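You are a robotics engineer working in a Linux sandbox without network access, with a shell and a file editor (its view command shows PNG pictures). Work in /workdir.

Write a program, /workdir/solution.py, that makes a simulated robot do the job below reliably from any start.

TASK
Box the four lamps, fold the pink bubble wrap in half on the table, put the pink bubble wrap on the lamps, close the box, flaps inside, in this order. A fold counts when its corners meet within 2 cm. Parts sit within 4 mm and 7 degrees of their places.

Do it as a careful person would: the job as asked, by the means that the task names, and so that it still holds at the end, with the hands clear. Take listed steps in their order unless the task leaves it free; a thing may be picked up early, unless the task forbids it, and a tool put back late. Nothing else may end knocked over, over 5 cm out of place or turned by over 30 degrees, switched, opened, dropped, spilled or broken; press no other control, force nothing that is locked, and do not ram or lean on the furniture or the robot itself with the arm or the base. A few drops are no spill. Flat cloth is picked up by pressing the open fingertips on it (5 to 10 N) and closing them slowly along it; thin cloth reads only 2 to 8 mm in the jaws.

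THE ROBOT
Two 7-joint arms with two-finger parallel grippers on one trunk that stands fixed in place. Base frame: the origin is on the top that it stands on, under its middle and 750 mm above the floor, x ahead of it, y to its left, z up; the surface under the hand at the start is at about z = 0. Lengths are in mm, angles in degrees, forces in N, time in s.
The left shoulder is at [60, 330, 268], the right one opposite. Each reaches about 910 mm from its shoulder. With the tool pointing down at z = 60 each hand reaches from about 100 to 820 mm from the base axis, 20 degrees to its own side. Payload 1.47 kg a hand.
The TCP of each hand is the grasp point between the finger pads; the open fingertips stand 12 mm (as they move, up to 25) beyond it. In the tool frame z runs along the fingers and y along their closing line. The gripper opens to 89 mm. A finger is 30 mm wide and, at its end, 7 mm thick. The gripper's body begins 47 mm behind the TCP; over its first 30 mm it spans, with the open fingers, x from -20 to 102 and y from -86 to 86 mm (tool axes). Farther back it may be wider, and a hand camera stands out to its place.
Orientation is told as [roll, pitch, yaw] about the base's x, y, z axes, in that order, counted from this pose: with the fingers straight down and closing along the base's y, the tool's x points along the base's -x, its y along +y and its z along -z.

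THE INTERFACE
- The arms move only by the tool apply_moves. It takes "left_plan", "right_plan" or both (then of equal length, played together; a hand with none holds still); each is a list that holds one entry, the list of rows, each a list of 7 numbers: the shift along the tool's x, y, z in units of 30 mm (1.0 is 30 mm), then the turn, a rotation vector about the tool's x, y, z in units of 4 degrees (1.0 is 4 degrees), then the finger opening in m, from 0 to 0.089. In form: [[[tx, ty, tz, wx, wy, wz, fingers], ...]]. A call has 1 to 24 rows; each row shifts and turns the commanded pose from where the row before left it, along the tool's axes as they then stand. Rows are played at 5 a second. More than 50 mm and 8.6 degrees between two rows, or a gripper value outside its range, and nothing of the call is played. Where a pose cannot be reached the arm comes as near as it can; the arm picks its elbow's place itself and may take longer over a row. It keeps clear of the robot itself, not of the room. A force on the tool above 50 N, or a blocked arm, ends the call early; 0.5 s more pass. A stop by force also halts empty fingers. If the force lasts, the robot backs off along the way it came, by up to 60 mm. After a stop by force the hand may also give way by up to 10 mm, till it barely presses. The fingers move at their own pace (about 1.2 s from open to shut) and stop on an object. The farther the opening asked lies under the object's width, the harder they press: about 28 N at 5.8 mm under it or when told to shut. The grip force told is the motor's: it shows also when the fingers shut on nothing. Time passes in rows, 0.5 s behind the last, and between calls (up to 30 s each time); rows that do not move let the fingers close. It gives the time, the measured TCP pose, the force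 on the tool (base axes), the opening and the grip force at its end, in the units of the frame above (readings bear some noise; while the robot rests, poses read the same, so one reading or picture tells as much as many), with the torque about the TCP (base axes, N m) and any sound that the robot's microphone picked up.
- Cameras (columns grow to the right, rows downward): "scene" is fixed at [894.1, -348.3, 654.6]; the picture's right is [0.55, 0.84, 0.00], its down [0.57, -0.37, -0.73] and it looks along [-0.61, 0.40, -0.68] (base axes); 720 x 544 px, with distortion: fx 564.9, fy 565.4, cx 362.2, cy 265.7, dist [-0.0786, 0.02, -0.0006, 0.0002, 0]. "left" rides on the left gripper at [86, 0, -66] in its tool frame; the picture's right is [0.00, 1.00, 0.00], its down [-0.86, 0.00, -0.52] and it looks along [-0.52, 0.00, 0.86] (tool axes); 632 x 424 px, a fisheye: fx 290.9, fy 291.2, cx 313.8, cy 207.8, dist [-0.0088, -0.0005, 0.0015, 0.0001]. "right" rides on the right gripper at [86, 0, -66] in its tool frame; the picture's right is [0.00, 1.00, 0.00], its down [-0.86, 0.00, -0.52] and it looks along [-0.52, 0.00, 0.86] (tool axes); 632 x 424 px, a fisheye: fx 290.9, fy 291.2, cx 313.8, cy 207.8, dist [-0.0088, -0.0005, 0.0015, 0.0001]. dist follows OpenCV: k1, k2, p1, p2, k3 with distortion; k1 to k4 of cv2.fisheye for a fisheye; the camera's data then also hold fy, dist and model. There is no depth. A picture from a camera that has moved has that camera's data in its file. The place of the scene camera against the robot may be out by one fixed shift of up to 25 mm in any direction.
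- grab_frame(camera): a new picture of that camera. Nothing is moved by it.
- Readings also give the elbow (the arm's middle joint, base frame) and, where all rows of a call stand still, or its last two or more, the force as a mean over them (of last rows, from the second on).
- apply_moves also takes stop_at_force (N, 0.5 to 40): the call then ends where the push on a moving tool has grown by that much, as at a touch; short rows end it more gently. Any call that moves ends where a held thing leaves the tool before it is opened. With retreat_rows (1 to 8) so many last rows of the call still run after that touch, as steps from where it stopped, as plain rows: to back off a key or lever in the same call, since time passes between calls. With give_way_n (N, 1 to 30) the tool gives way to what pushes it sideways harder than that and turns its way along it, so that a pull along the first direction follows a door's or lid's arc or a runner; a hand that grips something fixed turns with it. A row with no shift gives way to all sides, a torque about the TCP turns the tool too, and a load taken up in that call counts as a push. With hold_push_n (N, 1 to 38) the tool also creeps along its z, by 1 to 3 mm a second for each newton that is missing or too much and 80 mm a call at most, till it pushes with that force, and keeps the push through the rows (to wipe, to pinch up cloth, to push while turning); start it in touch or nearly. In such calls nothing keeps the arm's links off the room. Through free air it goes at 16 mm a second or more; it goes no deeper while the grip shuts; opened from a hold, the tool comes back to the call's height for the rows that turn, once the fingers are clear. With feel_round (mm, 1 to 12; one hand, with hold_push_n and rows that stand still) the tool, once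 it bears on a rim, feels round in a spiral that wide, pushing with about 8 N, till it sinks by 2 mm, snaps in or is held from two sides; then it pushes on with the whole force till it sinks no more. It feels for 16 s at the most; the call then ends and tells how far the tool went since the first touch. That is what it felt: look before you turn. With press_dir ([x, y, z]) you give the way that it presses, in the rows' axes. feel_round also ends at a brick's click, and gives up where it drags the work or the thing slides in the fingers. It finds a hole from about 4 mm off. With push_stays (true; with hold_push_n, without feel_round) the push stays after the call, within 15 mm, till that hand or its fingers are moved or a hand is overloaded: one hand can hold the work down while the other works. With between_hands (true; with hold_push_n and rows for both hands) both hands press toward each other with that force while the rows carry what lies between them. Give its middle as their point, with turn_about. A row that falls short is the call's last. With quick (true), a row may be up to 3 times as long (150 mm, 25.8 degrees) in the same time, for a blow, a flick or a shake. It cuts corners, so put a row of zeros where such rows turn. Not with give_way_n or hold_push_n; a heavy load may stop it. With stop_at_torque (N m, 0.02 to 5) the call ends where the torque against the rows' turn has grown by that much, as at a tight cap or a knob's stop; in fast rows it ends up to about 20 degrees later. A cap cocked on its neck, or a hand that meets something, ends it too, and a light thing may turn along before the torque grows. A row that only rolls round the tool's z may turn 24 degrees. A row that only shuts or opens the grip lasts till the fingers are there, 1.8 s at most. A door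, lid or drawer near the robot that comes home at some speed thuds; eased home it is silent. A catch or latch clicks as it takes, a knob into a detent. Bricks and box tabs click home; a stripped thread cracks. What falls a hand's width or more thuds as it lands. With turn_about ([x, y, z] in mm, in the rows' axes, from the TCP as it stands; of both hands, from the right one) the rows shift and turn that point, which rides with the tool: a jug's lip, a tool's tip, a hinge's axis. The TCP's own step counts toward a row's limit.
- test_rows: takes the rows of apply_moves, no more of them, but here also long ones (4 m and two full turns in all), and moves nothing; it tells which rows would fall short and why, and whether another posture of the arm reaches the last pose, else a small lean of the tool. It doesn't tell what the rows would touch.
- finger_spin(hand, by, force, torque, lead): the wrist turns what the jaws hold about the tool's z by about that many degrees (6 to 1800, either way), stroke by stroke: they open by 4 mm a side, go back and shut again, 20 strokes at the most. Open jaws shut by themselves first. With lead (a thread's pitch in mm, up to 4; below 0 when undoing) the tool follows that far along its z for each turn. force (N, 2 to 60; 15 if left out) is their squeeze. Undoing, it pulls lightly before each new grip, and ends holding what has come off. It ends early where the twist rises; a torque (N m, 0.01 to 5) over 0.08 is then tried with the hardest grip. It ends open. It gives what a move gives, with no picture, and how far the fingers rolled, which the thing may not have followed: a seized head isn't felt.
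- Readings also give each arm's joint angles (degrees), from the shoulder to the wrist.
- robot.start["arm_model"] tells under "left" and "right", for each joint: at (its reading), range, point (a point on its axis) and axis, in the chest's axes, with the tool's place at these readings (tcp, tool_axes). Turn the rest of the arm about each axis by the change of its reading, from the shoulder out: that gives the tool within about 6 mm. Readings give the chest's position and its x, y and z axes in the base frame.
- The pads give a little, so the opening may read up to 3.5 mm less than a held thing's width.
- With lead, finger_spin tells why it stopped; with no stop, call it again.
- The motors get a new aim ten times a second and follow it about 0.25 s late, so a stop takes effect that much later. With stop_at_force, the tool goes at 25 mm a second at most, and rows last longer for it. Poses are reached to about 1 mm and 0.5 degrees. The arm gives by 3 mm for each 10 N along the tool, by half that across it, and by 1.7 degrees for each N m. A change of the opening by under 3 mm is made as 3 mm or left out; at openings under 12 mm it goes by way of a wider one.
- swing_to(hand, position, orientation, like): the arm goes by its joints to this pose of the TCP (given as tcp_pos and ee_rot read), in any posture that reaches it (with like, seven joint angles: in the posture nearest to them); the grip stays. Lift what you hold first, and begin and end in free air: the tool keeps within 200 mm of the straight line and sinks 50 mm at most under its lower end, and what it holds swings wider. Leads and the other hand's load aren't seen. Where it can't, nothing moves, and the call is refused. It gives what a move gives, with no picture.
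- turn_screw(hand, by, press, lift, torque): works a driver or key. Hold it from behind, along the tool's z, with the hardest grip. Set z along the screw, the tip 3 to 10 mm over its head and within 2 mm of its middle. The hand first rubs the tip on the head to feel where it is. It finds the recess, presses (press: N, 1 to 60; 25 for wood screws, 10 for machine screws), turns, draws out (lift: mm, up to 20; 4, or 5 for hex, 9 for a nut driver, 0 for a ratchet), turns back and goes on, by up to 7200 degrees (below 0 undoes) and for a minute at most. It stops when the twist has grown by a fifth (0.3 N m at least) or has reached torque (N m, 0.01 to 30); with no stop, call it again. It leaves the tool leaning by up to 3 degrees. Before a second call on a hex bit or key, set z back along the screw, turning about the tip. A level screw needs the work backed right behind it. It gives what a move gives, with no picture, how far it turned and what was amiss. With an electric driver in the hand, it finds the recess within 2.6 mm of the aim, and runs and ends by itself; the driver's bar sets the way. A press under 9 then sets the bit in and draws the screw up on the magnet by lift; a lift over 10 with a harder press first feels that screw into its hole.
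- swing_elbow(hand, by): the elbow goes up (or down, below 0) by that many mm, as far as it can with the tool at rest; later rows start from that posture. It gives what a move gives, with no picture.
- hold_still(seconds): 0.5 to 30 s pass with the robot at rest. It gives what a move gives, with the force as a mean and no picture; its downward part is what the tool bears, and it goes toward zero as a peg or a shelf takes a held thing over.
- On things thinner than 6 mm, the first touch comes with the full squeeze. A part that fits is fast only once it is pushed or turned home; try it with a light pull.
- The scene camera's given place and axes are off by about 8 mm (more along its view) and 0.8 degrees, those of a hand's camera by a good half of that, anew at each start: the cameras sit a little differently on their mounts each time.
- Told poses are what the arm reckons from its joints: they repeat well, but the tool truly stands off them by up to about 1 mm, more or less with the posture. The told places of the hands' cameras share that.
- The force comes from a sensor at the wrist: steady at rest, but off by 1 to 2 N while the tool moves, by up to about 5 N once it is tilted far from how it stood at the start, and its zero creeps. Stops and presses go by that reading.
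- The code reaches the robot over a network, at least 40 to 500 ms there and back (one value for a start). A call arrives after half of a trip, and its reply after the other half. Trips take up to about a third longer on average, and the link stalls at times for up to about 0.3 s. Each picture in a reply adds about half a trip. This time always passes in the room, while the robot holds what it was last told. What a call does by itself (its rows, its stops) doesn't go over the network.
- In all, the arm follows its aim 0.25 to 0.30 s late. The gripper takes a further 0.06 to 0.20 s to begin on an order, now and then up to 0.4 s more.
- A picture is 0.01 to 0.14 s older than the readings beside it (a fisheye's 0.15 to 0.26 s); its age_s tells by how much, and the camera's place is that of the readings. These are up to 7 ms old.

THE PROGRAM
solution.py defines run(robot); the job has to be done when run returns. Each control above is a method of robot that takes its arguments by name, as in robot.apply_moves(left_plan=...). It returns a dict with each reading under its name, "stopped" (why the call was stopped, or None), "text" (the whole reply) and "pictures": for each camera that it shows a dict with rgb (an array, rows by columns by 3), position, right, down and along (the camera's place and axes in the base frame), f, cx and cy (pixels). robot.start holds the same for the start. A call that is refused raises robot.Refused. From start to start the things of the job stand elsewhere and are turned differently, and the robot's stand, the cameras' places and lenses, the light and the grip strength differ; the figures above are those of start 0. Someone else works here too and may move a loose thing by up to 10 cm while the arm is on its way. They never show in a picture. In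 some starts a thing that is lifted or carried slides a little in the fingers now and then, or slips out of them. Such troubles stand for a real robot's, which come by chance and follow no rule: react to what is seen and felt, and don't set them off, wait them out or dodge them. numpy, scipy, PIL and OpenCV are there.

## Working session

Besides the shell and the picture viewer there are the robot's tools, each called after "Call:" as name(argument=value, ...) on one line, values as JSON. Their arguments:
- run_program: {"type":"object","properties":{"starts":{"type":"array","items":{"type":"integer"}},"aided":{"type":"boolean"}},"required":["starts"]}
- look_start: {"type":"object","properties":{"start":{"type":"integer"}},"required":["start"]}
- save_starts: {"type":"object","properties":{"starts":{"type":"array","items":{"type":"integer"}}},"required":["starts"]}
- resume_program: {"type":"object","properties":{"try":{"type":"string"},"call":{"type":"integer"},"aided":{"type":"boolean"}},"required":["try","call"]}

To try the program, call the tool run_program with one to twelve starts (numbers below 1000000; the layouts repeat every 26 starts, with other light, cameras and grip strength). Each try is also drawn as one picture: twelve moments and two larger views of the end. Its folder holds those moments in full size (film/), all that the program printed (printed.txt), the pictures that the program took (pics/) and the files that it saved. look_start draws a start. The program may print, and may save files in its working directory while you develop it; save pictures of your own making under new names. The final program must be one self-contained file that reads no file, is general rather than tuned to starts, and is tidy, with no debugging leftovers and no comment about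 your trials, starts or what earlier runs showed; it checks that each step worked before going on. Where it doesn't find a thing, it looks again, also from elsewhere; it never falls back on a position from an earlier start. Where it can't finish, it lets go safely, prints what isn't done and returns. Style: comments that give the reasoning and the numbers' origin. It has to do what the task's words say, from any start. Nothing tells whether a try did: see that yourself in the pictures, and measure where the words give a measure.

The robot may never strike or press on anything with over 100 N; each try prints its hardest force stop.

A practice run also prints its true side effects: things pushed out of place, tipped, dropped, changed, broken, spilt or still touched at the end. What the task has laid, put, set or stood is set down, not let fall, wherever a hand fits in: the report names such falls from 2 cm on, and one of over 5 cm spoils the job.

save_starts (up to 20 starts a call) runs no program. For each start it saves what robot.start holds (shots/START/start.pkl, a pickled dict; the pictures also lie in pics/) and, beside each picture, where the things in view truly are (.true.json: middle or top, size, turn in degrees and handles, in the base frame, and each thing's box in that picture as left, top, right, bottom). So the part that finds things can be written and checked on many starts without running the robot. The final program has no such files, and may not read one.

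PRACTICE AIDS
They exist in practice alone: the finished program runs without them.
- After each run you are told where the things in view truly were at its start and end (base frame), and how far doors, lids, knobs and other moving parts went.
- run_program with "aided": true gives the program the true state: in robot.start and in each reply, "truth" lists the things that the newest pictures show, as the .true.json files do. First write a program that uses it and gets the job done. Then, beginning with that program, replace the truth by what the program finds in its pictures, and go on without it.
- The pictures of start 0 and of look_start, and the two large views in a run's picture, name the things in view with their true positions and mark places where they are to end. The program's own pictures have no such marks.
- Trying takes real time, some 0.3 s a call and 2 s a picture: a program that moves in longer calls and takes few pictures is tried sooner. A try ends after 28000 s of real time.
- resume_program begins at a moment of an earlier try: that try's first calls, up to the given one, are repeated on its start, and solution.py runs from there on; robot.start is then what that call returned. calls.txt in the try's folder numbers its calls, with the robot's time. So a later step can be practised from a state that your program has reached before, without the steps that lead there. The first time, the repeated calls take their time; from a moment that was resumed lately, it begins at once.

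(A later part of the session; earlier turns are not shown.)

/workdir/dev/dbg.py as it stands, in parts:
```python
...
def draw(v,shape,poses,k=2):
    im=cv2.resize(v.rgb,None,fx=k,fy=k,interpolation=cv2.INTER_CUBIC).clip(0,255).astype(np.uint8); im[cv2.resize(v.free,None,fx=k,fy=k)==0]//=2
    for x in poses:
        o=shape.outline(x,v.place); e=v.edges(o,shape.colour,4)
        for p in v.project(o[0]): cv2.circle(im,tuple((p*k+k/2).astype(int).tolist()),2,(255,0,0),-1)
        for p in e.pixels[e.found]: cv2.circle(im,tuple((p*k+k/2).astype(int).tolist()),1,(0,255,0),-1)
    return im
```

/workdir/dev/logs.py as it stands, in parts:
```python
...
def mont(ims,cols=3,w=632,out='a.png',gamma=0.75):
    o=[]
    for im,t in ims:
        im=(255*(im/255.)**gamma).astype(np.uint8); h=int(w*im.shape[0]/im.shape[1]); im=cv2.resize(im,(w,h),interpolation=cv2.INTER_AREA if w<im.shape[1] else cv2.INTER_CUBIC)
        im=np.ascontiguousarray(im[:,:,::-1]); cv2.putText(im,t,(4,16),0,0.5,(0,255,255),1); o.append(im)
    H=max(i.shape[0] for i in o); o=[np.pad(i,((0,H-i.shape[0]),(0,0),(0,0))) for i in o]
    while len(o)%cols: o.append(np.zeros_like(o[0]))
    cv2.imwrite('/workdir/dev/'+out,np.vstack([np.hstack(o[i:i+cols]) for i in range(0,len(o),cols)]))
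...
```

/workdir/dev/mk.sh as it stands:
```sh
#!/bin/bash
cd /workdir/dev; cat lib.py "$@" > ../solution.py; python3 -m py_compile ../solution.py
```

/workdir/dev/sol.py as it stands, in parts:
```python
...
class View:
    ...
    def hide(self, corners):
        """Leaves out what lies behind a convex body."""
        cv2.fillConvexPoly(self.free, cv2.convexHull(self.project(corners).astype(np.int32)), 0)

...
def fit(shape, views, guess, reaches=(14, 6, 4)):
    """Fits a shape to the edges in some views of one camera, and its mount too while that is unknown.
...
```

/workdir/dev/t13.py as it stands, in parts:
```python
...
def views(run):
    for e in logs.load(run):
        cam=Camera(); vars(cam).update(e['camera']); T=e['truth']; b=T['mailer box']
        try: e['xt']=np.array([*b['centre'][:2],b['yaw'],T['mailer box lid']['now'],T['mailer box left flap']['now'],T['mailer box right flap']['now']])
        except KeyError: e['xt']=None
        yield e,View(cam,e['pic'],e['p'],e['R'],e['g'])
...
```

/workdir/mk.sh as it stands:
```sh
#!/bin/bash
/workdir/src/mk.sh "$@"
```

```bash
cd /workdir; cat src/b_vision.py
```

```text
# ---------------------------------------------------------------- pictures

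def chroma(rgb):
    """(log red/green, log blue/green): shade leaves it alone and a colour cast only shifts it."""
    logs = np.log(np.maximum(rgb, 0) + 2.)
    return np.stack([logs[..., 0] - logs[..., 1], logs[..., 2] - logs[..., 1]], -1)


def nearness(tint, wanted, radius):
    return np.clip(1.5 - np.linalg.norm(tint - wanted, axis=-1) / radius, 0, 1)


class Camera:
    """What is learnt about a hand camera in this run: its colour cast and how it sits on its mount.

    The colours are chromas measured in hand-camera pictures, counted from the table's wood or
    from the box's pale inside. Each colour test gives 0 (no) to 1 (yes).
    """
    PALE_FROM_WOOD = np.array([-.21, .355])
    BLUER = np.array([-.3, 1])  # the way from the card's colour to the film's

    def __init__(self):
        self.mount = np.zeros(6)  # shift (mm) and turn (degrees) from the told place, in its own axes
        self.calibrated = False
        self.wood = np.array([.2, -.47])
        self.pale = self.wood + self.PALE_FROM_WOOD

    def balance(self, view):
        """Takes the commonest woody colour in a wide view of the table for the wood."""
        tints = chroma(cv2.blur(view.rgb, (5, 5)))[20:250:3, 120:510:3].reshape(-1, 2)
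        for radius in (.25, .15, .1, .1):
            near = tints[np.linalg.norm(tints - self.wood, axis=1) < radius]
            if len(near):
                self.wood = np.median(near, 0)
        self.pale = self.wood + self.PALE_FROM_WOOD

    def table(self, rgb):
        return nearness(chroma(rgb), self.wood, .22)

    def pink(self, rgb):
        return nearness(chroma(rgb) - self.wood, (.28, .56), .25)

    def blue(self, rgb):
        """The bin's rim. The added grey mutes its shaded outer wall, which is blue only in patches."""
        return np.clip(((chroma(rgb + 12) - self.wood) @ (-1, 1) - 1) / .3, 0, 1)

    def card(self, rgb):
        return nearness(chroma(rgb), self.pale, .17)

    def outer_card(self, rgb):
        return nearness(chroma(rgb) - self.wood, (-.15, .08), .1)

    def film(self, rgb):
        """The lamps' clear wrapping, as against the wood."""
        return nearness(chroma(rgb) - self.wood, (-.235, .46), .2)

    def film_in_box(self, rgb):
        """The same as against the card, than which it is only 0.11 bluer."""
        tint = chroma(rgb) - self.pale
        bluer = tint @ self.BLUER / .11
        return np.clip(2 * bluer - .5, 0, 1) * (bluer < 2.5) * (np.abs(tint[..., 0] + .03) < .14)


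class View:
    """One picture of a hand camera, with the pose of the hand that took it."""

    def __init__(self, camera, picture, tcp, axes, opening):
        self.camera, self.picture = camera, picture
        self.rgb = picture['rgb'].astype(np.float32)
        self.smooth = cv2.GaussianBlur(self.rgb, (0, 0), 1.)
        self.told_place = np.array(picture['position'], float)
        self.told_axes = Rotation.from_matrix(np.column_stack([picture[k] for k in ('right', 'down', 'along')]))
        # What can be used: the lens's circle (60 degrees round its axis), less the gripper.
        self.free = np.zeros(self.rgb.shape[:2], np.uint8)
        cv2.circle(self.free, (int(picture['cx']), int(picture['cy'])), int(1.04 * picture['f']), 1, -1)
        self.free[:2] = self.free[-50:] = 0
        gap, end = opening / 2, tip(opening)
        blade = [(gap - 2, end + 1), (gap + 11, end + 1), (gap + 19, end - 30), (gap - 2, end - 45)]
        links = [(gap + 3, end - 30), (gap + 26, end - 30), (95, -47), (gap + 3, -50)]
        for side in (-1, 1):
            for part in (blade, links):
                self.hide(tcp + np.array([(x, side * y, z) for x in (-16, 16) for y, z in part]) @ axes.T)

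    @property
    def place(self):
        return self.told_place + self.told_axes.apply(self.camera.mount[:3])

    def project(self, points):
        """Pixels of points in the base frame, by OpenCV's fisheye model."""
        axes = (self.told_axes * Rotation.from_rotvec(np.radians(self.camera.mount[3:]))).as_matrix()
        x, y, z = np.moveaxis((points - self.place) @ axes, -1, 0)
        radius = np.hypot(x, y) + 1e-9
        angle = np.arctan2(radius, z)
        lens = self.picture
        scale = angle * np.polyval([*lens['dist'][::-1], 1], np.minimum(angle, 1.5) ** 2) / radius
        return np.stack([lens['cx'] + lens['f'] * scale * x, lens['cy'] + lens['fy'] * scale * y], -1)

    def hide(self, corners):
        """Leaves out what lies behind a convex body."""
        cv2.fillConvexPoly(self.free, cv2.convexHull(self.project(corners).astype(np.int32)), 0)

    def hide_colour(self, colour):
        self.free[cv2.dilate(colour(self.camera, self.smooth), np.ones((5, 5))) > .5] = 0

    @staticmethod
    def sample(image, pixels):
        """The image at any array of pixels; cv2.remap wants them as a picture of limited size."""
        flat = pixels.reshape(-1, 2).astype(np.float32)
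        rows = np.pad(flat, ((0, -len(flat) % 1024), (0, 0))).reshape(-1, 1024, 2)
        values = cv2.remap(image, rows, None, cv2.INTER_LINEAR).reshape(-1, *image.shape[2:])
        return values[:len(flat)].reshape(*pixels.shape[:-1], *image.shape[2:])

    def chart(self, points, colour):
        """For each point +1 if it shows in this colour, -1 if in another, 0 if it is hidden."""
        pixels = self.project(points)
        score = colour(self.camera, self.sample(self.smooth, pixels))
        return ((2 * score - 1) * (self.sample(self.free, pixels) > 0)).astype(np.float32)

    def share(self, points, colour):
        """Which part of the points that can be seen shows in this colour."""
        chart = self.chart(points, colour)
        return (chart > 0).sum() / max(1, (chart != 0).sum())

    def edges(self, outline, colour, reach):
        """Looks across an outline, up to `reach` pixels either way, for where the colour ends."""
        points, along, outward = outline
        pixels = self.project(points)
        tangent = self.project(points + along) - pixels
        tangent /= np.linalg.norm(tangent, axis=1, keepdims=True) + 1e-9
        normal = tangent[:, ::-1] * (-1, 1)
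        normal *= np.sign(((self.project(points + outward) - pixels) * normal).sum(1, keepdims=True))
        steps = np.arange(-reach - 4, reach + 4.1, .5)
        lines = pixels[:, None] + normal[:, None] * steps[None, :, None]
        profile = np.mean([self.sample(self.rgb, lines + tangent[:, None] * k) for k in (-1.5, -.5, .5, 1.5)], 0)
        free = self.sample(self.free, lines) > 0
        # The best step in the colour's score, over 3.5 pixels on either side, the nearer the better.
        sums = np.pad(np.cumsum(colour(self.camera, profile), 1), ((0, 0), (1, 0)))
        i, row = np.arange(8, len(steps) - 8), np.arange(len(points))
        drop = (sums[:, i - 1] - sums[:, i - 8] - sums[:, i + 9] + sums[:, i + 2]) / 7
        drop *= free[:, i - 8] & free[:, i] & free[:, i + 8]
        best = np.argmax(drop - .2 * np.abs(steps[i]) / reach, 1)
        found, index = drop[row, best] > .45, i[best]
        # The score is not linear in the pixel values, so the edge itself is put where the raw
        # colours are mixed half and half.
        for _ in range(2):
            index = np.clip(index, 8, len(steps) - 9)
            window = profile[row[:, None], index[:, None] + np.arange(-8, 9)]
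            inner, outer = window[:, :4].mean(1, keepdims=True), window[:, -4:].mean(1, keepdims=True)
            mix = ((window[:, 4:13] - outer) * (inner - outer)).sum(2) / (((inner - outer) ** 2).sum(2) + 1)
            offset = steps[index] + (np.clip(mix, -.2, 1.2).sum(1) - 4.5) / 2
            index = np.round((offset - steps[0]) * 2).astype(int)
        visible = free[:, len(steps) // 2 - 8] & free[:, len(steps) // 2 + 8]
        return Edges(found, visible, pixels + normal * offset[:, None], normal)


Edges = namedtuple('Edges', 'found visible pixels normal')


# ---------------------------------------------------------------- shapes
# A shape has parameters that begin with (x, y, yaw), with `spread`, how far each may stray from
# a guess; an outline for the fine fit; and a template, at one height, for the coarse search.
# The sizes were measured by fitting these outlines to calibrated pictures.

def trace(*lines):
    """Points, directions and outward directions along lines given as (from, to, outward, count)."""
    points, along, outward = [], [], []
    for start, end, out, count in lines:
        points.append(start + (end - start) * ((np.arange(count) + .5) / count)[:, None])
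        along += [unit(end - start)] * count
        outward += [out] * count
    return np.vstack(points), np.array(along), np.array(outward)


def rectangle(u, v, half_u, half_v, rim):
    """Template: +1 inside, -1 in a rim round it."""
    return 2. * ((abs(u) < half_u) & (abs(v) < half_v)) - ((abs(u) < half_u + rim) & (abs(v) < half_v + rim))


class Box(Frame):
    """The mailer box, 200 x 182 x 60: u runs along the lid's hinge, v from the front wall to it.

    Parameters: x, y, yaw and the angles of the lid, the -u flap and the +u flap (0 is shut).
    """
    colour, height, period, span = Camera.card, 60, 360, 320
    rest, spread, slack = (182, 180, 152), (20, 20, 5, 4, 4, 4), 1.5
    INSIDE = 98  # from the middle to the inner face of a side wall

    def on_lid(self, angle, u, r):
        """The point r from the hinge; the tuck's crease is at r = 176."""
        return self.at(u, 91 - r * cosd(angle), 62 + r * sind(angle))

    def on_flap(self, side, angle, v, r):
        return self.at(side * (100 - r * cosd(angle)), v, 58 + r * sind(angle))

    def hide_in(self, view):
        """Takes the open box out of a view: a lamp's film can hardly be told from its pale card."""
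        view.hide(self.at(*np.meshgrid((-103, 103), (-94, 94), (0, 62))).reshape(-1, 3))
        view.hide(self.at(*np.meshgrid((-103, 103), (91, 280), (52, 85))).reshape(-1, 3))
        for side, reach, z in ((-1, 179, 58), (1, 170, 95)):
            view.hide(np.array([self.at(side * u, v, h) for u, h in ((100, 58), (reach, z)) for v in (-85, 90)]))

    def covers(self, point, margin):
        return bool(self.footprint(*self.local(point), margin))

    @staticmethod
    def footprint(u, v, margin):
        body_and_lid = (abs(u) < 100 + margin) & (v > -91 - margin) & (v < 275 + margin)
        return body_and_lid | (u > -176 - margin) & (u < 167 + margin) & (abs(v - 3) < 85 + margin)

    @classmethod
    def template(cls, u, v):
        """The inside counts for nothing, since it may be filled."""
        return 2. * cls.footprint(u, v, 0) - cls.footprint(u, v, 25) - ((abs(u) < 95) & (abs(v) < 86))

    def lid_sides(self, angle):
        return [(self.on_lid(angle, side * 99.7, 8), self.on_lid(angle, side * 99.7, 170), side * self.u, 16)
                for side in (-1, 1)]

    @classmethod
    def outline(cls, pose, eye):
        box = cls(pose)
        lines = [(box.at(-95, -91, 60), box.at(95, -91, 60), -box.v, 20), *box.lid_sides(pose[3])]
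        for side, angle in ((-1, pose[4]), (1, pose[5])):
            # A flap's ends, its free edge and the sides of its slot.
            for v0, r0, v1, r1, out, count in (
                    (-82, 8, -82, 72, -box.v, 10), (87.2, 12, 87.2, 72, box.v, 10),
                    (-77, 76, 82, 76, side * box.u, 16),
                    (-35, 42.8, 42, 42.8, side * box.u, 8), (-35, 53.9, 42, 53.9, -side * box.u, 8)):
                lines.append((box.on_flap(side, angle, v0, r0), box.on_flap(side, angle, v1, r1), out, count))
        return trace(*lines)


class OpenLid(Box):
    """The box at its closing place, known by its lid alone, so that the flaps may stand anyhow."""
    period, spread = 60, (20, 20, 5, 15, 4, 4)

    @staticmethod
    def template(u, v):
        return rectangle(u, v - 185, 100, 94, 25) * (v > 91)

    @classmethod
    def outline(cls, pose, eye):
        """The lid's sides and the end of the tuck, which is 30 long and stands at 68 degrees to the lid."""
        box, bend = cls(pose), pose[3] - 68
        end = box.on_lid(pose[3], 0, 176) + 30 * (UP * sind(bend) - box.v * cosd(bend))
        return trace((end - box.u * 75, end + box.u * 75, box.v, 20), *box.lid_sides(pose[3]))


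class LoweredLid(OpenLid):
    """The same with the lid shut or ajar, known by its outer face. Perspective tells its angle."""
    colour, rest = Camera.outer_card, (8, 0, 0)

    @staticmethod
    def template(u, v):
        return rectangle(u, v, 100, 90, 25)

    @classmethod
    def outline(cls, pose, eye):
        box = cls(pose)
        ends = [(box.on_lid(pose[3], -90, r), box.on_lid(pose[3], 90, r), side * box.v, 16) for r, side in ((0, 1), (178, -1))]
        return trace(*ends, *box.lid_sides(pose[3]))


class Bin(Frame):
    """The blue bin's rim: 395 along u, 261 along v, 128 high."""
    colour, height, period, span = Camera.blue, 128, 180, 260
    rest, spread, slack = (), (20, 20, 5), 3

    def clearance(self, point):
        """How far a point on the box's side of the bin is from the rim."""
        return abs(self.local(point)[1]) - 130

    @staticmethod
    def template(u, v):
        return rectangle(u, v, 197, 130, 25) - ((abs(u) < 170) & (abs(v) < 105))

    @classmethod
    def outline(cls, pose, eye):
        rim = cls(pose)
        return trace(*[(rim.at(-150, s * 130.5, 128), rim.at(150, s * 130.5, 128), s * rim.v, 16) for s in (-1, 1)],
                     *[(rim.at(s * 197.5, -85, 128), rim.at(s * 197.5, 85, 128), s * rim.u, 16) for s in (-1, 1)])


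class FlatWrap(Frame):
    """The pink sheet lying open: 165 along u, 310 along v."""
    colour, height, period, span = Camera.pink, 3, 180, 200
    rest, spread, slack = (), (30, 30, 10), 1.5

    @staticmethod
    def template(u, v):
        return rectangle(u, v, 82, 155, 20)

    @classmethod
    def outline(cls, pose, eye):
        sheet = cls(pose)
        return trace(*[(sheet.at(s * 82.3, -148, 3), sheet.at(s * 82.3, 148, 3), s * sheet.u, 30) for s in (-1, 1)],
                     *[(sheet.at(-76, s * 154.8, 3), sheet.at(76, s * 154.8, 3), s * sheet.v, 18) for s in (-1, 1)])


class FoldedWrap(Frame):
    """The sheet folded in half: the free edges lie at -v, and at +v the fold stands as a 45 mm loop.

    Parameters: the middle of the fold, the yaw, the width near the free edges and the length.
    """
    colour, height, period, span = Camera.pink, 15, 180, 200
    rest, spread, slack = (175, 136), (30, 30, 10, 15, 20), 5

    @staticmethod
    def template(u, v):
        return rectangle(u, v + 68, 87, 69, 20)

    @classmethod
    def outline(cls, pose, eye):
        """The fold is wavy, so only its middle is used, where the fingers will take it."""
        sheet, half, end = cls(pose), pose[3] / 2, -pose[4]
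        return trace((sheet.at(-20, 0, 26), sheet.at(20, 0, 26), sheet.v, 10),
                     (sheet.at(-70, end, 5), sheet.at(70, end, 5), -sheet.v, 12),
                     *[(sheet.at(s * half, end + 22, 6), sheet.at(s * half, end + 66, 14), s * sheet.u, 12) for s in (-1, 1)])


class Lamp(Frame):
    """A wrapped lamp, lying along u: an oval bar 42 high that tapers to an edge at each end.

    Parameters: x, y, yaw, length and width as they show, and the height of its axis.
    """
    colour, height, period, span = Camera.film, 22, 180, 110
    rest, spread, slack = (152, 41, 20), (20, 20, 10, 20, 10, .01), 4
    BULGE = 5.6  # the jaws meet the highest bubbles, which stand this much beyond the mean outline

    @staticmethod
    def template(u, v):
        return rectangle(u, v, 70, 20, 14) * (abs(u) < 70)

    @classmethod
    def outline(cls, pose, eye):
        lamp, lines = cls(pose), []
        half, wide, z = pose[3] / 2, pose[4] / 2, pose[5]
        for side in (-1, 1):
            # Where the line of sight grazes the oval.
            out = unit(np.cross(lamp.u, lamp.at(0, side * wide, z) - eye))
            out *= np.sign(out @ lamp.v * side)
            v, rise = np.array([wide ** 2 * (out @ lamp.v), 18 ** 2 * out[2]]) / np.hypot(wide * (out @ lamp.v), 18 * out[2])
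            lines.append((lamp.at(18 - half, v, z + rise), lamp.at(half - 18, v, z + rise), out, 16))
            lines.append((lamp.at(side * half, -wide / 2, z + 2), lamp.at(side * half, wide / 2, z + 2), side * lamp.u, 7))
        return trace(*lines)


# ---------------------------------------------------------------- finding things

def fit(shape, views, guess, reaches=(14, 6, 4)):
    """Fits a shape to the edges in some views of one camera, and its mount too while that is unknown.

    Gives the parameters and their support: the part of the visible outline that met an edge.
    That is taken apart for the edges along u and along v, since either kind alone lets it slide.
    """
    camera, size = views[0].camera, len(guess)
    prior, spread = np.array(guess, float), np.array(shape.spread, float)
    if not camera.calibrated:
        # A hand camera is told to be off by about 4 mm and 0.5 degrees.
        camera.mount = np.zeros(6)
        prior, spread = np.r_[prior, camera.mount], np.r_[spread, 4, 4, 4, .5, .5, .5]
    now = prior

    def misses(values):
        if not camera.calibrated:
            camera.mount = values[size:]
        return np.concatenate([
            ((view.project(shape.outline(values, view.place)[0]) - seen.pixels) * seen.normal).sum(1)
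            for view, seen in zip(views, edges)])

    for reach in reaches:
        edges = [view.edges(shape.outline(now, view.place), shape.colour, reach) for view in views]
        found = np.concatenate([seen.found for seen in edges])
        for step in range(5):
            # Gauss-Newton, with weights that shut out false edges more and more.
            miss = misses(now)
            slope = np.stack([(misses(now + nudge) - miss) / .05 for nudge in np.eye(len(now)) * .05], 1)
            weight = found / (1 + (miss / max(.6 * shape.slack, reach / 2 ** step)) ** 2) ** 2
            now = now - np.linalg.solve(slope.T @ (slope * weight[:, None]) + np.diag(spread ** -2),
                                        slope.T @ (weight * miss) + (now - prior) / spread ** 2)
    met = found & (np.abs(misses(now)) < shape.slack)
    visible = np.concatenate([seen.visible for seen in edges])
    along_u = np.tile(np.abs(shape.outline(now, views[0].place)[1] @ level(now[2])) > .7, len(views))
    support = min((met & visible & kind).sum() / max(8, (visible & kind).sum()) for kind in (along_u, ~along_u))
    return now[:size], support


def candidates(shape, view, count, apart_by=40):
    """The best places for a shape's template on a chart of the table, at 4 mm and 4 degrees."""
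    grid = np.stack([*np.meshgrid(np.arange(60., 800, 4), np.arange(-860., 640, 4), indexing='ij'),
                     np.full((185, 375), float(shape.height))], -1)
    chart = view.chart(grid, shape.colour)
    x, y = np.meshgrid(*[np.arange(-(shape.span // 4), shape.span // 4 + 1) * 4.] * 2, indexing='ij')
    best, best_yaw = np.full(chart.shape, -1.), np.zeros(chart.shape)
    for yaw in np.arange(-shape.period / 2, shape.period / 2, 4):
        kernel = shape.template(x * cosd(yaw) + y * sind(yaw), y * cosd(yaw) - x * sind(yaw))
        kernel = kernel / np.where(kernel > 0, kernel[kernel > 0].sum(), -kernel[kernel < 0].sum()) / 2
        score = cv2.filter2D(chart, -1, kernel.astype(np.float32), borderType=cv2.BORDER_CONSTANT)
        best_yaw[score > best] = yaw
        best = np.maximum(best, score)
    for _ in range(count):
        peak = np.unravel_index(best.argmax(), best.shape)
        if best[peak] < .3:
            return
        yield np.array([*grid[peak][:2], best_yaw[peak], *shape.rest])
        best[np.linalg.norm(grid - grid[peak], axis=-1) < apart_by] = -1


def locate(shape, view, guess=None):
    """The shape's parameters, or None: where it was last seen if it is still there, else anywhere."""
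    if guess is not None:
        pose, support = fit(shape, [view], guess)
        if support > .45:
            return pose
    fits = [fit(shape, [view], pose) for pose in candidates(shape, view, 4)]
    pose, support = max(fits, key=lambda result: result[1], default=(None, 0))
    return pose if support > .45 else None


def find_lamps(view):
    """Every clear bar of a lamp's size (they show 131 to 168 long and 34 to 47 wide) on the table."""
    lamps = []
    fits = [fit(Lamp, [view], guess, reaches=(24, 14, 6)) for guess in candidates(Lamp, view, 12, apart_by=30)]
    for pose, support in sorted(fits, key=lambda result: -result[1]):
        sized = 115 < pose[3] < 182 and 27 < pose[4] < 54
        # A wall of the white tray looks much the same, but has not the table on both sides.
        sides = [Frame(pose).at(np.arange(-50, 51, 5), side * (pose[4] / 2 + 7), 20) for side in (-1, 1)]
        alone = all(view.share(points, Camera.table) > .3 for points in sides)
        if support > .6 and sized and alone and all(apart(pose, other) > 30 for other in lamps):
            lamps.append(pose)
    return lamps


def learn_card(view, pose):
    """Takes the card's colour from the open lid, where the picture shows it."""
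    u, r = np.meshgrid(np.arange(-80, 81, 10), np.arange(15, 120, 10))
    points = Box(pose).on_lid(pose[3], u, r)
    pixels = view.project(points[view.chart(points, Camera.card) > 0])
    if len(pixels) > 30:
        view.camera.pale = np.median(chroma(view.sample(view.smooth, pixels)), 0)


def lamp_columns(view, box):
    """For each mm across the box's inside, how much of its middle 100 mm along v is lamp."""
    u, v = np.meshgrid(np.arange(-Box.INSIDE, Box.INSIDE + 1), np.arange(-50, 51, 2))
    return (view.chart(box.at(u, v, 28), Camera.film_in_box) > 0).mean(0)
```

```bash
cd /workdir; cat src/z_harness.py x/v3.py; cat src/mk.sh; ls runs | tail -14; ls runs/053_start656 runs/053_start656/pics | head -80
```

```text
# ================= practice harness (never part of the final file) =================
import pickle, copy, functools, traceback
np.set_printoptions(precision=1, suppress=True, linewidth=200)
LOG, TRUTH, STATES, STACK = [], {}, {}, []
TRACE = open('trace.txt', 'w')
class Tap:
    def __init__(s, robot):
        s.r, s.start, s.Refused, s.n = robot, robot.start, robot.Refused, 0; s.take(robot.start)
    def take(s, rep):
        tr = rep.get('truth') or []
        if isinstance(tr, dict): tr = tr.get('things', tr)
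        for t in tr:
            n = t['name']
            if 'wrapped lamp' in n: n = 'lamp%d' % round(max(t['size']))
            old = TRUTH.get(n)
            if old and (n in ('pink bubble wrap', 'mailer box') or n[:4] == 'lamp' and n != 'lamps') and 'left_tcp_pos' in rep:
                d = np.subtract(t['centre'], old['centre']); near = min(norm(np.subtract(rep[h+'_tcp_pos'], c)) for h in SHOULDER for c in (t['centre'], old['centre']))
                if norm(d) > 3: print(s.n, STACK[-1:], n, old['centre'], '->', t['centre'], 'hand %.0f' % near, np.array(rep['left_tcp_pos']).round(), np.array(rep['right_tcp_pos']).round(), file=TRACE, flush=True)
            TRUTH[n] = t
        if rep.get('heard') and 'thud' not in str(rep['heard']): print('  HEARD', rep['heard'], rep.get('clock'))
        if rep.get('stopped') and 'as was asked' not in rep['stopped']: print('  STOP', s.n, rep['stopped'][:150])
        return rep
    def __getattr__(s, name):
        def call(**kw):
            s.n += 1; return s.take(getattr(s.r, name)(**kw))
        return call
def say(*a): print(*a, file=NOTES, flush=True)
def wst():
    w = TRUTH.get('pink bubble wrap')
    if not w: return ''
    C = np.array(w['own_corners']); ex = unit(C[3]-C[0]); ey = np.cross(UP, ex); b = TRUTH.get('mailer box'); loc = ''
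    if b and apart(w['centre'], b['centre']) < 110:
        f = Frame([*b['centre'][:2], b['yaw']]); loc = ' in box c(%d,%d) yaw%d ' % (*f.local(np.array(w['centre'])), heading(ex)-b['yaw']) + ' '.join('(%d,%d,%d)' % (*f.local(c), c[2]) for c in C)
    d = [(int((C[i]-C[j])@ex), int((C[i]-C[j])@ey)) for i, j in ((1, 0), (2, 3))]
    (a, b), (c, e) = d
    return 'wrap top%d dx%+.0f dy%+.0f rot%+.0f gaps %.0f %.0f' % (w['top_z'], (a+c)/2, (b+e)/2, e-b, norm(C[0]-C[1]), norm(C[2]-C[3])) + loc
def bst(job):
    b = TRUTH.get('mailer box')
    if not b or job.box is None: return ''
    return 'boxerr %s ' % (job.box[:3]-[*b['centre'][:2], b['yaw']]) + ' '.join('%s%.0f' % (k[11:13], TRUTH[k]['now']) for k in sorted(TRUTH) if k.startswith('mailer box '))
def lst(job):
    b = TRUTH.get('mailer box')
    if not b: return ''
    f = Frame([*b['centre'][:2], b['yaw']])
    return ' '.join('%s(%d,%d,%d)' % (n[4:], *f.local(np.array(t['centre'])), t['centre'][2]) for n, t in TRUTH.items() if n[:4] == 'lamp' and n != 'lamps' and apart(t['centre'], f.centre) < 130)
def tapped(name):
    f = getattr(Job, name)
    @functools.wraps(f)
    def g(job, *a, **k):
        STACK.append(name); arms = job.arms
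        STATES[arms.robot.n] = STATES.get(arms.robot.n) or dict(at=name, bin=job.bin, box=copy.deepcopy(job.box), wrap=copy.deepcopy(job.wrap), lane=job.lane, closing=job.closing, opening=dict(arms.opening), cams={h: dict(vars(c)) for h, c in arms.cameras.items()})
        pickle.dump(STATES, open('states.pkl', 'wb')); n0 = arms.robot.n
        try: r = f(job, *a, **k)
        except Setback as e: say('  '*len(STACK)+name, n0, 'SETBACK', e); raise
        finally: STACK.pop()
        extra = ''
        if name in ('calibrate',): extra = '%s %s' % (r, arms.cameras[a[0]].mount)
        elif name == 'survey': extra = 'lane %.0f bin %s %s' % (job.lane, job.bin, bst(job))
        elif name in ('see_box', 'drag_box', 'nudge_box'): extra = '%s %s %s' % (job.box, bst(job), lst(job))
        elif name == 'see_lamps': extra = ' '.join(str(p[:5]) for p in r)
        elif name == 'pick_lamp': extra = '%s %s w%.1f f%.1f' % (a[0], r[:5], arms.width(a[0]), arms.squeeze(a[0]))
        elif name == 'lamp_offset': extra = '%.1f' % r
        elif name == 'put_lamp': extra = 'u%.0f high %.0f %s' % (a[2], arms.place[a[0]][2]-60-job.lamp_grasp_height(a[1]), lst(job))
        elif name == 'spread': extra = '%s %s %s' % (*a, lst(job))
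        elif name in ('see_fold', 'see_wrap', 'pinch_middle', 'take_by_fold'): extra = '%s w%.1f %s' % (job.wrap, arms.width('left'), wst())
        else: extra = '%s %s %s' % (r if isinstance(r, (bool, float, np.bool_, tuple, np.ndarray, list)) else '', wst(), bst(job))
        say('  '*len(STACK)+name, '%d-%d t%.0f' % (n0, arms.robot.n, arms.reading['clock']), extra)
        if name in LOUD: print(name, extra)
        return r
    setattr(Job, name, g)
LOUD = ()
for name, f in list(vars(Job).items()):
    if callable(f) and not isinstance(f, staticmethod) and name[0] != '_' and name not in ('wide_views', 'spot_box', 'on_lid', 'right_tips_at', 'bring_box', 'bring_box_to_pack', 'bring_box_to_close'): tapped(name)
plain_look = Arms.look
def look(arms, hand):
    v = plain_look(arms, hand)
    LOG.append(dict(tag=STACK[-1] if STACK else '', stack=list(STACK), n=arms.robot.n, cam=hand, truth=copy.deepcopy(TRUTH), p=arms.tcp(hand), R=arms.tool_axes(hand), g=arms.width(hand), camera=dict(vars(v.camera))))
    pickle.dump(LOG, open('log.pkl', 'wb'))
    return v
Arms.look = look
plain_run = run
def run(robot):
    global NOTES
    NOTES = open('notes.txt', 'w')
    STATES['model'] = {k: robot.start[k] for k in ('arm_model', 'chest position')}
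    vary(robot)
    plain_run(Tap(robot))
    print('END', wst()[:60])
def vary(robot): pass
def vary(robot):
    rng = np.random.default_rng(int(abs(robot.start['left_tcp_pos'][0])*10+abs(robot.start['right_tcp_pos'][1])*10+robot.start['pictures']['scene']['f']*100))
    Job.SKEW, Job.PUSH = float(rng.choice([8, 9.5])), float(rng.choice([0, 140.5])); fake = rng.integers(6); say('VARY', Job.SKEW, Job.PUSH, 'fake', fake)
    def off():
        return level(rng.uniform(0, 360))[:2] * rng.uniform(15, 60)
    def once(name, nth, before):
        f, count = getattr(Job, name), [0]
        def g(job, *a, **k):
            count[0] += 1
            if count[0] == nth: a = before(job, *a) or a; say('FAKE', name)
            return f(job, *a, **k)
        setattr(Job, name, g)
    def stale_lamp(job, hand, lamp):
        lamp = lamp.copy(); lamp[:2] += off(); return hand, lamp
    def stale_wrap(job, *a): job.wrap = job.wrap.copy(); job.wrap[:2] += off()
    def stale_box(job, *a): job.box = job.box.copy(); job.box[:2] += off()
    def offcentre(job, hand, lamp, u):
        arms = job.arms; w = arms.opening[hand]; arms.grip(hand, arms.width(hand) + 14); arms.shift(hand, level(lamp[2]) * rng.choice([-30, 28, 12, -12])); arms.go(hand, To(opening=w, rows=6), To())
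    def drop(job, hand, lamp, u):
        arms = job.arms; here = at_height(arms.place[hand], 120); arms.go(hand, To(here, rows=3), To(here + (at_height(job.box, 120) - here) * rng.uniform(0, .45))); arms.grip(hand, arms.width(hand) + 10)
    if fake == 0: once('pick_lamp', rng.integers(1, 5), stale_lamp); once('pinch_middle', 1, stale_wrap)
    if fake == 1: once('put_lamp', rng.integers(1, 5), stale_box); once('take_by_fold', 1, stale_wrap)
    if fake == 2: once('drag_box', 1, stale_box); once('lay_in_box', 1, stale_box)
    if fake == 3: once('put_lamp', rng.integers(1, 5), offcentre)
    if fake == 4: once('put_lamp', rng.integers(1, 5), drop)
#!/bin/bash
# mk.sh [extra files] : practice build ; mk.sh final : the final file
cd /workdir/src
if [ "$1" = final ]; then cat a_geom.py b_vision.py c_arms.py d_job.py > ../solution.py; else cat a_geom.py b_vision.py c_arms.py d_job.py z_harness.py "$@" > ../solution.py; fi
cat a_geom.py b_vision.py c_arms.py d_job.py > /workdir/dev/sol.py
python3 -m py_compile ../solution.py
052_start575
052_start602
053_start629
053_start656
053_start683
053_start710
053_start737
053_start764
053_start791
053_start818
053_start845
053_start872
053_start899
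053_start926
runs/053_start656:
calls.txt
film
film.png
log.pkl
notes.txt
pics
printed.txt
solution.py
states.pkl
trace.txt

runs/053_start656/pics:
000_left.json
000_left.png
000_right.json
000_right.png
000_scene.json
000_scene.png
005_right.json
005_right.png
009_right.json
009_right.png
014_right.json
014_right.png
017_right.json
017_right.png
022_right.json
022_right.png
034_right.json
034_right.png
037_right.json
037_right.png
041_right.json
041_right.png
045_right.json
045_right.png
048_right.json
048_right.png
052_right.json
052_right.png
056_right.json
056_right.png
059_right.json
059_right.png
064_left.json
064_left.png
068_left.json
068_left.png
071_left.json
071_left.png
075_left.json
075_left.png
079_left.json
079_left.png
084_left.json
084_left.png
089_right.json
089_right.png
092_right.json
092_right.png
097_right.json
097_right.png
105_right.json
105_right.png
117_right.json
117_right.png
121_right.json
121_right.png
125_right.json
125_right.png
133_right.json
133_right.png
145_right.json
145_right.png
148_right.json
148_right.png
153_right.json
153_right.png
160_right.json
```

```bash
cd /workdir; cut -c1-220 runs/053_start656/notes.txt | head -50; echo; cat runs/053_start656/trace.txt | head; echo; cut -c1-260 runs/053_start872/notes.txt | head -40; cat runs/053_start872/trace.txt; cat dev/t13.py; cat dev/dbg.py; cat dev/logs.py
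```

```text
VARY 9.5 140.5 fake 2
  survey 1-4 t9 lane -167 bin [ 402.6 -484.1   -5.5] boxerr [ 4.4 -3.3 -0.1] le180 li181 ri152 tu68
  see_box 4-7 t14 [ 290.2 -130.9  -87.1  180.9  178.4  152.1] boxerr [ 3.2 -0.9 -0.1] le180 li181 ri152 tu68 
FAKE drag_box
  drag_box 7-11 t19 [ 289.  -123.7  -87.3  181.6  178.7  150.8] boxerr [ 2.   6.3 -0.3] le180 li181 ri152 tu68 
  see_box 11-14 t23 [ 290.3 -130.7  -87.1  181.2  178.5  151.3] boxerr [ 3.3 -0.7 -0.1] le180 li181 ri152 tu68 
  drag_box 14-24 t40 [ 289.5 -123.6  -87.3  181.4  177.9  150.8] boxerr [-210.5   50.4    2.7] le180 li181 ri152 tu68 
  see_box 24-36 t56 [ 503.3 -176.5  -89.9  180.8  178.7  152. ] boxerr [ 3.3 -2.5  0.1] le180 li181 ri152 tu68 
  calibrate 36-48 t72 [ 498.7 -174.7  -90.1  181.3  180.5  151.6] [-4.9  1.4  9.9 -0.3  0.4  0.1]
  see_wrap 52-55 t83 [539.5 163.8  -0. ] w88.8 wrap top3 dx-0 dy-310 rot+0 gaps 310 310
  calibrate 55-68 t100 [540.  164.4   0.1] [-2.8 -3.5  4.6 -0.1  0.1 -0.1]
get_ready 0-68 t100  wrap top3 dx-0 dy-310 rot+0 gaps 310 310 boxerr [-1.3 -0.7 -0.1] le180 li181 ri152 tu68
  see_box 68-72 t107 [ 498.7 -174.8  -90.1  181.1  180.7  151.9] boxerr [-1.3 -0.8 -0.1] le180 li181 ri152 tu68 
  see_lamps 72-75 t111 [314.6 158.7   5.4 163.8  33.5] [277.  229.2  -0.2 127.8  38.9] [344.5  65.7  20.5 147.9  46.2] [315.8 306.5   1.  163.   48.4]
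  pick_lamp 75-82 t126 right [315.6 307.5   0.1 165.8  46.1] w48.0 f8.3
  draw_out 82-82 t126 False wrap top3 dx-0 dy-310 rot+0 gaps 310 310 boxerr [-1.3 -0.8 -0.1] le180 li181 ri152 tu68
    lamp_offset 85-85 t131 2.1
    put_lamp 82 SETBACK the box is not to be seen under the lamp
  put_back 85-89 t144  wrap top3 dx-0 dy-310 rot+0 gaps 310 310 boxerr [-1.3 -0.8 -0.1] le180 li181 ri152 tu68
  box_lamps 68 SETBACK the box is not to be seen under the lamp
let_go 89-92 t148  wrap top3 dx-0 dy-310 rot+0 gaps 310 310 boxerr [-1.3 -0.8 -0.1] le180 li181 ri152 tu68
  see_box 92-95 t153 [ 498.9 -174.7  -90.1  181.2  180.8  152.1] boxerr [-1.1 -0.7 -0.1] le180 li181 ri152 tu68 
  see_lamps 95-98 t157 [314.2 158.7   5.4 164.   33.6] [276.7 229.3  -0.1 127.7  38.9] [344.2  65.7  20.5 147.7  46.4] [315.6 306.1   2.1 163.3  48.3]
  pick_lamp 98-105 t171 right [315.9 307.4   1.5 165.6  45.5] w48.0 f8.3
  draw_out 105-105 t171 False wrap top3 dx-0 dy-310 rot+0 gaps 310 310 boxerr [-1.1 -0.7 -0.1] le180 li181 ri152 tu68
    lamp_offset 108-108 t177 2.2
    put_lamp 105 SETBACK the box is not to be seen under the lamp
  put_back 108-112 t188  wrap top3 dx-0 dy-310 rot+0 gaps 310 310 boxerr [-1.1 -0.7 -0.1] le180 li181 ri152 tu68
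  box_lamps 92 SETBACK the box is not to be seen under the lamp
let_go 112-115 t194  wrap top3 dx-0 dy-310 rot+0 gaps 310 310 boxerr [-1.1 -0.7 -0.1] le180 li181 ri152 tu68
  see_box 115-118 t198 [ 498.7 -174.7  -90.   181.1  180.7  152.3] boxerr [-1.3 -0.7 -0. ] le180 li181 ri152 tu68 
  see_lamps 118-121 t202 [314.4 158.7   5.5 163.8  33.5] [276.9 229.2  -0.  127.6  38.8] [344.2  65.6  20.6 147.6  46.5] [315.9 305.7   3.9 163.2  48.1]
  pick_lamp 121-128 t216 right [316.  307.    3.2 165.9  45.5] w48.0 f9.0
  draw_out 128-128 t216 False wrap top3 dx-0 dy-310 rot+0 gaps 310 310 boxerr [-1.3 -0.7 -0. ] le180 li181 ri152 tu68
    lamp_offset 131-131 t222 2.1
    put_lamp 128 SETBACK the box is not to be seen under the lamp
  put_back 131-135 t235  wrap top3 dx-0 dy-310 rot+0 gaps 310 310 boxerr [-1.3 -0.7 -0. ] le180 li181 ri152 tu68
  box_lamps 115 SETBACK the box is not to be seen under the lamp
let_go 135-138 t239  wrap top3 dx-0 dy-310 rot+0 gaps 310 310 boxerr [-1.3 -0.7 -0. ] le180 li181 ri152 tu68
  see_box 138-141 t244 [ 498.8 -174.6  -90.1  181.1  180.6  152.2] boxerr [-1.2 -0.6 -0.1] le180 li181 ri152 tu68 
  see_lamps 141-144 t248 [314.4 158.7   5.4 163.8  33.6] [276.8 229.3  -0.1 127.7  39. ] [344.3  65.6  20.5 148.2  46.4] [316.6 304.9   5.2 163.4  48. ]
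  pick_lamp 144-151 t262 right [316.2 306.2   4.4 166.1  45.4] w48.0 f9.1
  draw_out 151-151 t262 False wrap top3 dx-0 dy-310 rot+0 gaps 310 310 boxerr [-1.2 -0.6 -0.1] le180 li181 ri152 tu68
    lamp_offset 154-154 t268 2.0
    put_lamp 151 SETBACK the box is not to be seen under the lamp
  put_back 154-158 t281  wrap top3 dx-0 dy-310 rot+0 gaps 310 310 boxerr [-1.2 -0.6 -0.1] le180 li181 ri152 tu68
  box_lamps 138 SETBACK the box is not to be seen under the lamp
let_go 158-161 t285  wrap top3 dx-0 dy-310 rot+0 gaps 310 310 boxerr [-1.2 -0.6 -0.1] le180 li181 ri152 tu68
  see_box 161-164 t289 [ 498.6 -174.7  -90.   181.1  180.8  152.1] boxerr [-1.4 -0.7 -0. ] le180 li181 ri152 tu68 
  see_lamps 164-167 t294 [314.6 158.8   5.4 163.7  33.6] [277.1 229.4  -0.1 127.7  38.9] [344.5  65.7  20.3 147.5  46.5] [317.5 304.7   7.  163.3  47.9]

22 ['drag_box'] mailer box [289.0, -130.0, 30.0] -> [500.0, -174.0, 30.0] hand 99 [250. 590. 320.] [ 410. -167.   71.]
83 ['put_lamp'] lamp170 [317.0, 308.0, 21.0] -> [501.0, -232.0, 89.0] hand 15 [250. 590. 320.] [ 499. -232.  104.]
86 ['put_back'] lamp170 [501.0, -232.0, 89.0] -> [500.0, -232.0, 125.0] hand 15 [250. 590. 320.] [ 499. -232.  140.]
87 ['put_back'] lamp170 [500.0, -232.0, 125.0] -> [318.0, 307.0, 126.0] hand 15 [250. 590. 320.] [316. 307. 141.]
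88 ['put_back'] lamp170 [318.0, 307.0, 126.0] -> [317.0, 308.0, 21.0] hand 15 [250. 590. 320.] [315. 308.  36.]
106 ['put_lamp'] lamp170 [318.0, 308.0, 21.0] -> [501.0, -232.0, 88.0] hand 15 [250. 590. 320.] [ 499. -232.  103.]
109 ['put_back'] lamp170 [501.0, -231.0, 88.0] -> [500.0, -231.0, 124.0] hand 16 [250. 590. 320.] [ 499. -232.  140.]
110 ['put_back'] lamp170 [500.0, -231.0, 124.0] -> [317.0, 308.0, 124.0] hand 16 [250. 590. 320.] [316. 307. 140.]
111 ['put_back'] lamp170 [317.0, 308.0, 124.0] -> [318.0, 308.0, 21.0] hand 15 [250. 590. 320.] [316. 308.  36.]
129 ['put_lamp'] lamp170 [318.0, 307.0, 21.0] -> [500.0, -232.0, 89.0] hand 15 [250. 590. 320.] [ 499. -233.  104.]

VARY 8.0 0.0 fake 3
  survey 1-4 t9 lane -204 bin [ 398.3 -520.3   -5.6] boxerr [-0.6  9.8  0.3] le180 li181 ri152 tu68
  see_box 4-7 t14 [ 311.5 -150.4  -14.7  180.4  179.5  152.8] boxerr [-5.5  6.6  0.3] le180 li181 ri152 tu68 
  drag_box 7-17 t33 [ 322.6 -146.2  -14.1  178.4  178.   155. ] boxerr [-177.4   52.8   75.9] le180 li181 ri152 tu68 
  see_box 17-26 t45 [ 496.5 -190.7  -89.9  181.3  179.3  152.4] boxerr [-3.5  8.3  0.1] le180 li181 ri152 tu68 
  calibrate 26-38 t61 [ 499.5 -198.5  -90.4  181.3  180.2  151.8] [ 6.5 -0.6  1.   0.1  0.4  0.6]
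  see_wrap 42-45 t71 [560.5 116.4  11.1] w88.8 wrap top3 dx+0 dy-310 rot+1 gaps 311 310
  calibrate 45-58 t88 [555.5 117.3  11.6] [-2.5  1.1 -2.8 -0.4  0.1 -0.3]
get_ready 0-58 t88  wrap top3 dx+0 dy-310 rot+1 gaps 311 310 boxerr [-0.5  0.5 -0.4] le180 li181 ri152 tu68
  see_box 58-62 t94 [ 499.7 -198.5  -90.4  181.3  180.2  152. ] boxerr [-0.3  0.5 -0.4] le180 li181 ri152 tu68 
  see_lamps 62-65 t99 [330.5 111.9  -4.8 163.6  33.2] [310.4 180.2   3.1 126.9  38. ] [285.2  29.2   3.1 149.2  45.7] [220.3 254.5   1.2 163.4  47.6]
    pick_lamp 65 SETBACK swing_to was refused: it found no way there; nothing moved
  box_lamps 58 SETBACK swing_to was refused: it found no way there; nothing moved
let_go 66-68 t103  wrap top3 dx+0 dy-310 rot+1 gaps 311 310 boxerr [-0.3  0.5 -0.4] le180 li181 ri152 tu68
  see_box 68-71 t106 [ 499.3 -198.5  -90.4  181.3  180.3  151.7] boxerr [-0.7  0.5 -0.4] le180 li181 ri152 tu68 
  see_lamps 71-74 t110 [330.3 111.7  -4.8 163.4  33.2] [310.2 180.    3.1 126.9  37.9] [285.1  29.    3.1 148.9  45.8] [220.1 254.3   1.  163.4  47.5]
    pick_lamp 74 SETBACK swing_to was refused: it found no way there; nothing moved
  box_lamps 68 SETBACK swing_to was refused: it found no way there; nothing moved
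let_go 75-77 t112  wrap top3 dx+0 dy-310 rot+1 gaps 311 310 boxerr [-0.7  0.5 -0.4] le180 li181 ri152 tu68
  see_box 77-80 t116 [ 499.6 -198.4  -90.4  181.2  180.3  151.9] boxerr [-0.4  0.6 -0.4] le180 li181 ri152 tu68 
  see_lamps 80-83 t119 [330.5 111.5  -4.9 163.4  33.2] [310.5 179.8   3.1 127.   37.9] [285.3  28.8   3.3 148.9  45.8] [220.3 254.2   1.  163.3  47.4]
    pick_lamp 83 SETBACK swing_to was refused: it found no way there; nothing moved
  box_lamps 77 SETBACK swing_to was refused: it found no way there; nothing moved
let_go 84-86 t122  wrap top3 dx+0 dy-310 rot+1 gaps 311 310 boxerr [-0.4  0.6 -0.4] le180 li181 ri152 tu68
  see_box 86-89 t125 [ 499.7 -198.6  -90.3  181.3  180.5  152.2] boxerr [-0.3  0.4 -0.3] le180 li181 ri152 tu68 
  see_lamps 89-92 t130 [330.4 111.7  -4.9 163.7  33.1] [310.3 180.    3.  127.   38.2] [285.1  29.    3.2 148.8  45.7] [220.1 254.4   1.1 163.4  47.5]
    pick_lamp 92 SETBACK swing_to was refused: it found no way there; nothing moved
  box_lamps 86 SETBACK swing_to was refused: it found no way there; nothing moved
let_go 93-95 t133  wrap top3 dx+0 dy-310 rot+1 gaps 311 310 boxerr [-0.3  0.4 -0.3] le180 li181 ri152 tu68
  see_box 95-98 t137 [ 499.8 -198.7  -90.3  181.3  180.5  152.2] boxerr [-0.2  0.3 -0.3] le180 li181 ri152 tu68 
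  see_lamps 98-101 t142 [330.4 111.8  -4.8 163.5  33.2] [310.3 180.2   3.1 127.2  38.2] [285.1  29.1   3.4 149.   45.7] [220.1 254.5   1.1 163.5  47.5]
    pick_lamp 101 SETBACK swing_to was refused: it found no way there; nothing moved
  box_lamps 95 SETBACK swing_to was refused: it found no way there; nothing moved
let_go 102-104 t146  wrap top3 dx+0 dy-310 rot+1 gaps 311 310 boxerr [-0.2  0.3 -0.3] le180 li181 ri152 tu68
  see_box 104-107 t149 [ 499.7 -198.6  -90.4  181.2  180.3  152. ] boxerr [-0.3  0.4 -0.4] le180 li181 ri152 tu68 
  see_lamps 107-110 t154 [330.5 111.8  -4.9 163.6  33.2] [310.4 180.1   3.1 127.1  38. ] [285.3  29.    3.2 148.9  45.6] [220.2 254.4   1.1 163.4  47.6]
    pick_lamp 110 SETBACK swing_to was refused: it found no way there; nothing moved
  box_lamps 104 SETBACK swing_to was refused: it found no way there; nothing moved
let_go 111-113 t157  wrap top3 dx+0 dy-310 rot+1 gaps 311 310 boxerr [-0.3  0.4 -0.4] le180 li181 ri152 tu68
  see_box 113-116 t161 [ 499.7 -198.6  -90.3  181.2  180.1  151.8] boxerr [-0.3  0.4 -0.3] le180 li181 ri152 tu68 
14 ['drag_box'] mailer box [317.0, -157.0, 30.0] -> [319.0, -146.0, 30.0] hand 88 [251. 590. 320.] [ 301. -234.   71.]
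15 ['drag_box'] mailer box [319.0, -146.0, 30.0] -> [499.0, -200.0, 30.0] hand 98 [251. 590. 320.] [ 410. -204.   71.]
15 ['drag_box'] pink bubble wrap [540.0, 115.0, 2.0] -> [556.0, 117.0, 2.0] hand 351 [251. 590. 320.] [ 410. -204.   71.]
from dbg import *
np.set_printoptions(precision=2,suppress=True,linewidth=200)
def views(run):
    for e in logs.load(run):
        cam=Camera(); vars(cam).update(e['camera']); T=e['truth']; b=T['mailer box']
        try: e['xt']=np.array([*b['centre'][:2],b['yaw'],T['mailer box lid']['now'],T['mailer box left flap']['now'],T['mailer box right flap']['now']])
        except KeyError: e['xt']=None
        yield e,View(cam,e['pic'],e['p'],e['R'],e['g'])
if __name__=='__main__':
  ims=[]
  for r in ('044_start0','044_start3'):
    for e,v in views(r):
        if e['tag']=='put_lamp':
            x,s=fit(Box,[v],e['xt']); print(x-e['xt'],s); ims.append((draw(v,Box,[x]),r))
  logs.mont(ims[:2],2,950)
from sol import *
import logs
def draw(v,shape,poses,k=2):
    im=cv2.resize(v.rgb,None,fx=k,fy=k,interpolation=cv2.INTER_CUBIC).clip(0,255).astype(np.uint8); im[cv2.resize(v.free,None,fx=k,fy=k)==0]//=2
    for x in poses:
        o=shape.outline(x,v.place); e=v.edges(o,shape.colour,4)
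        for p in v.project(o[0]): cv2.circle(im,tuple((p*k+k/2).astype(int).tolist()),2,(255,0,0),-1)
        for p in e.pixels[e.found]: cv2.circle(im,tuple((p*k+k/2).astype(int).tolist()),1,(0,255,0),-1)
    return im
import pickle,glob,json,os,cv2,numpy as np
def load(run):
    d=glob.glob(f'/workdir/runs/{run}')[0]
    L=pickle.load(open(d+'/log.pkl','rb')); fs=sorted(glob.glob(d+'/pics/*.png'),key=lambda f:int(os.path.basename(f).split('_')[0]))
    fs=[f for f in fs if not os.path.basename(f).startswith('000_')]
    assert len(fs)>=len(L),(len(fs),len(L))
    for e,f in zip(L,fs):
        assert e['cam'] in os.path.basename(f),(e['cam'],f)
        e['file']=f; e['pic']=json.load(open(f[:-4]+'.json')); e['pic']['rgb']=cv2.imread(f)[:,:,::-1].copy()
    return L
def mont(ims,cols=3,w=632,out='a.png',gamma=0.75):
    o=[]
    for im,t in ims:
        im=(255*(im/255.)**gamma).astype(np.uint8); h=int(w*im.shape[0]/im.shape[1]); im=cv2.resize(im,(w,h),interpolation=cv2.INTER_AREA if w<im.shape[1] else cv2.INTER_CUBIC)
        im=np.ascontiguousarray(im[:,:,::-1]); cv2.putText(im,t,(4,16),0,0.5,(0,255,255),1); o.append(im)
    H=max(i.shape[0] for i in o); o=[np.pad(i,((0,H-i.shape[0]),(0,0),(0,0))) for i in o]
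    while len(o)%cols: o.append(np.zeros_like(o[0]))
    cv2.imwrite('/workdir/dev/'+out,np.vstack([np.hstack(o[i:i+cols]) for i in range(0,len(o),cols)]))
if __name__=='__main__':
    import sys
    ims=[]
    for r in sys.argv[1].split(','):
        for e in load(r):
            if e['tag'] in sys.argv[2].split(','): ims.append((e['pic']['rgb'],r[-8:]+' '+e['tag']+' '+e['cam']))
    mont(ims,int(sys.argv[3]),int(sys.argv[4]))
```

View /workdir/runs/053_start656/pics/117_right.png

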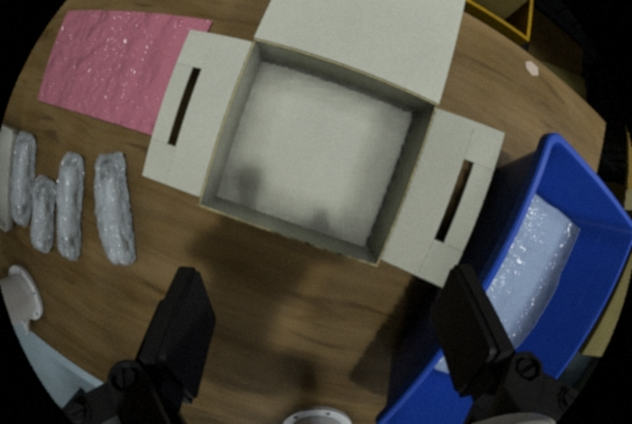

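```bash
cd /workdir/dev; cat > t40.py <<'E'
from t13 import *
ims=[]
for e,v in views('053_start656'):
    if e['tag']=='put_lamp':
        seat=35
        held = np.stack(np.meshgrid((-95, 95), (-28, 28), (seat - 42, seat)), -1).reshape(-1, 3)
        v.hide(e['p'] + held @ e['R'].T)
        x,s=fit(Box,[v],e['xt']); print(x-e['xt'],s, e['p'], e['camera']); ims.append((draw(v,Box,[x]),'')); break
logs.mont(ims[:1],1,1264)
E
python3 t40.py; sed -n 60,70p ../runs/053_start872/calls.txt | cut -c1-400
```

```text
[-2.06 -0.65 -0.04  0.    0.19 -0.52] 0.4117647058823529 [ 498.7 -231.9  103.9] {'mount': array([-4.9 ,  1.39,  9.94, -0.29,  0.39,  0.14]), 'calibrated': True, 'wood': array([ 0.16, -0.36], dtype=float32), 'pale': array([-0.02, -0.08], dtype=float32)}
60 93.2 s swing_to
61 94.4 s hold_still
62 94.6 s grab_frame
63 97.4 s swing_to
64 98.7 s hold_still
65 98.9 s grab_frame
66 101.0 s apply_moves
67 102.7 s apply_moves
68 104.7 s swing_to
69 105.9 s hold_still
70 106.1 s grab_frame
```

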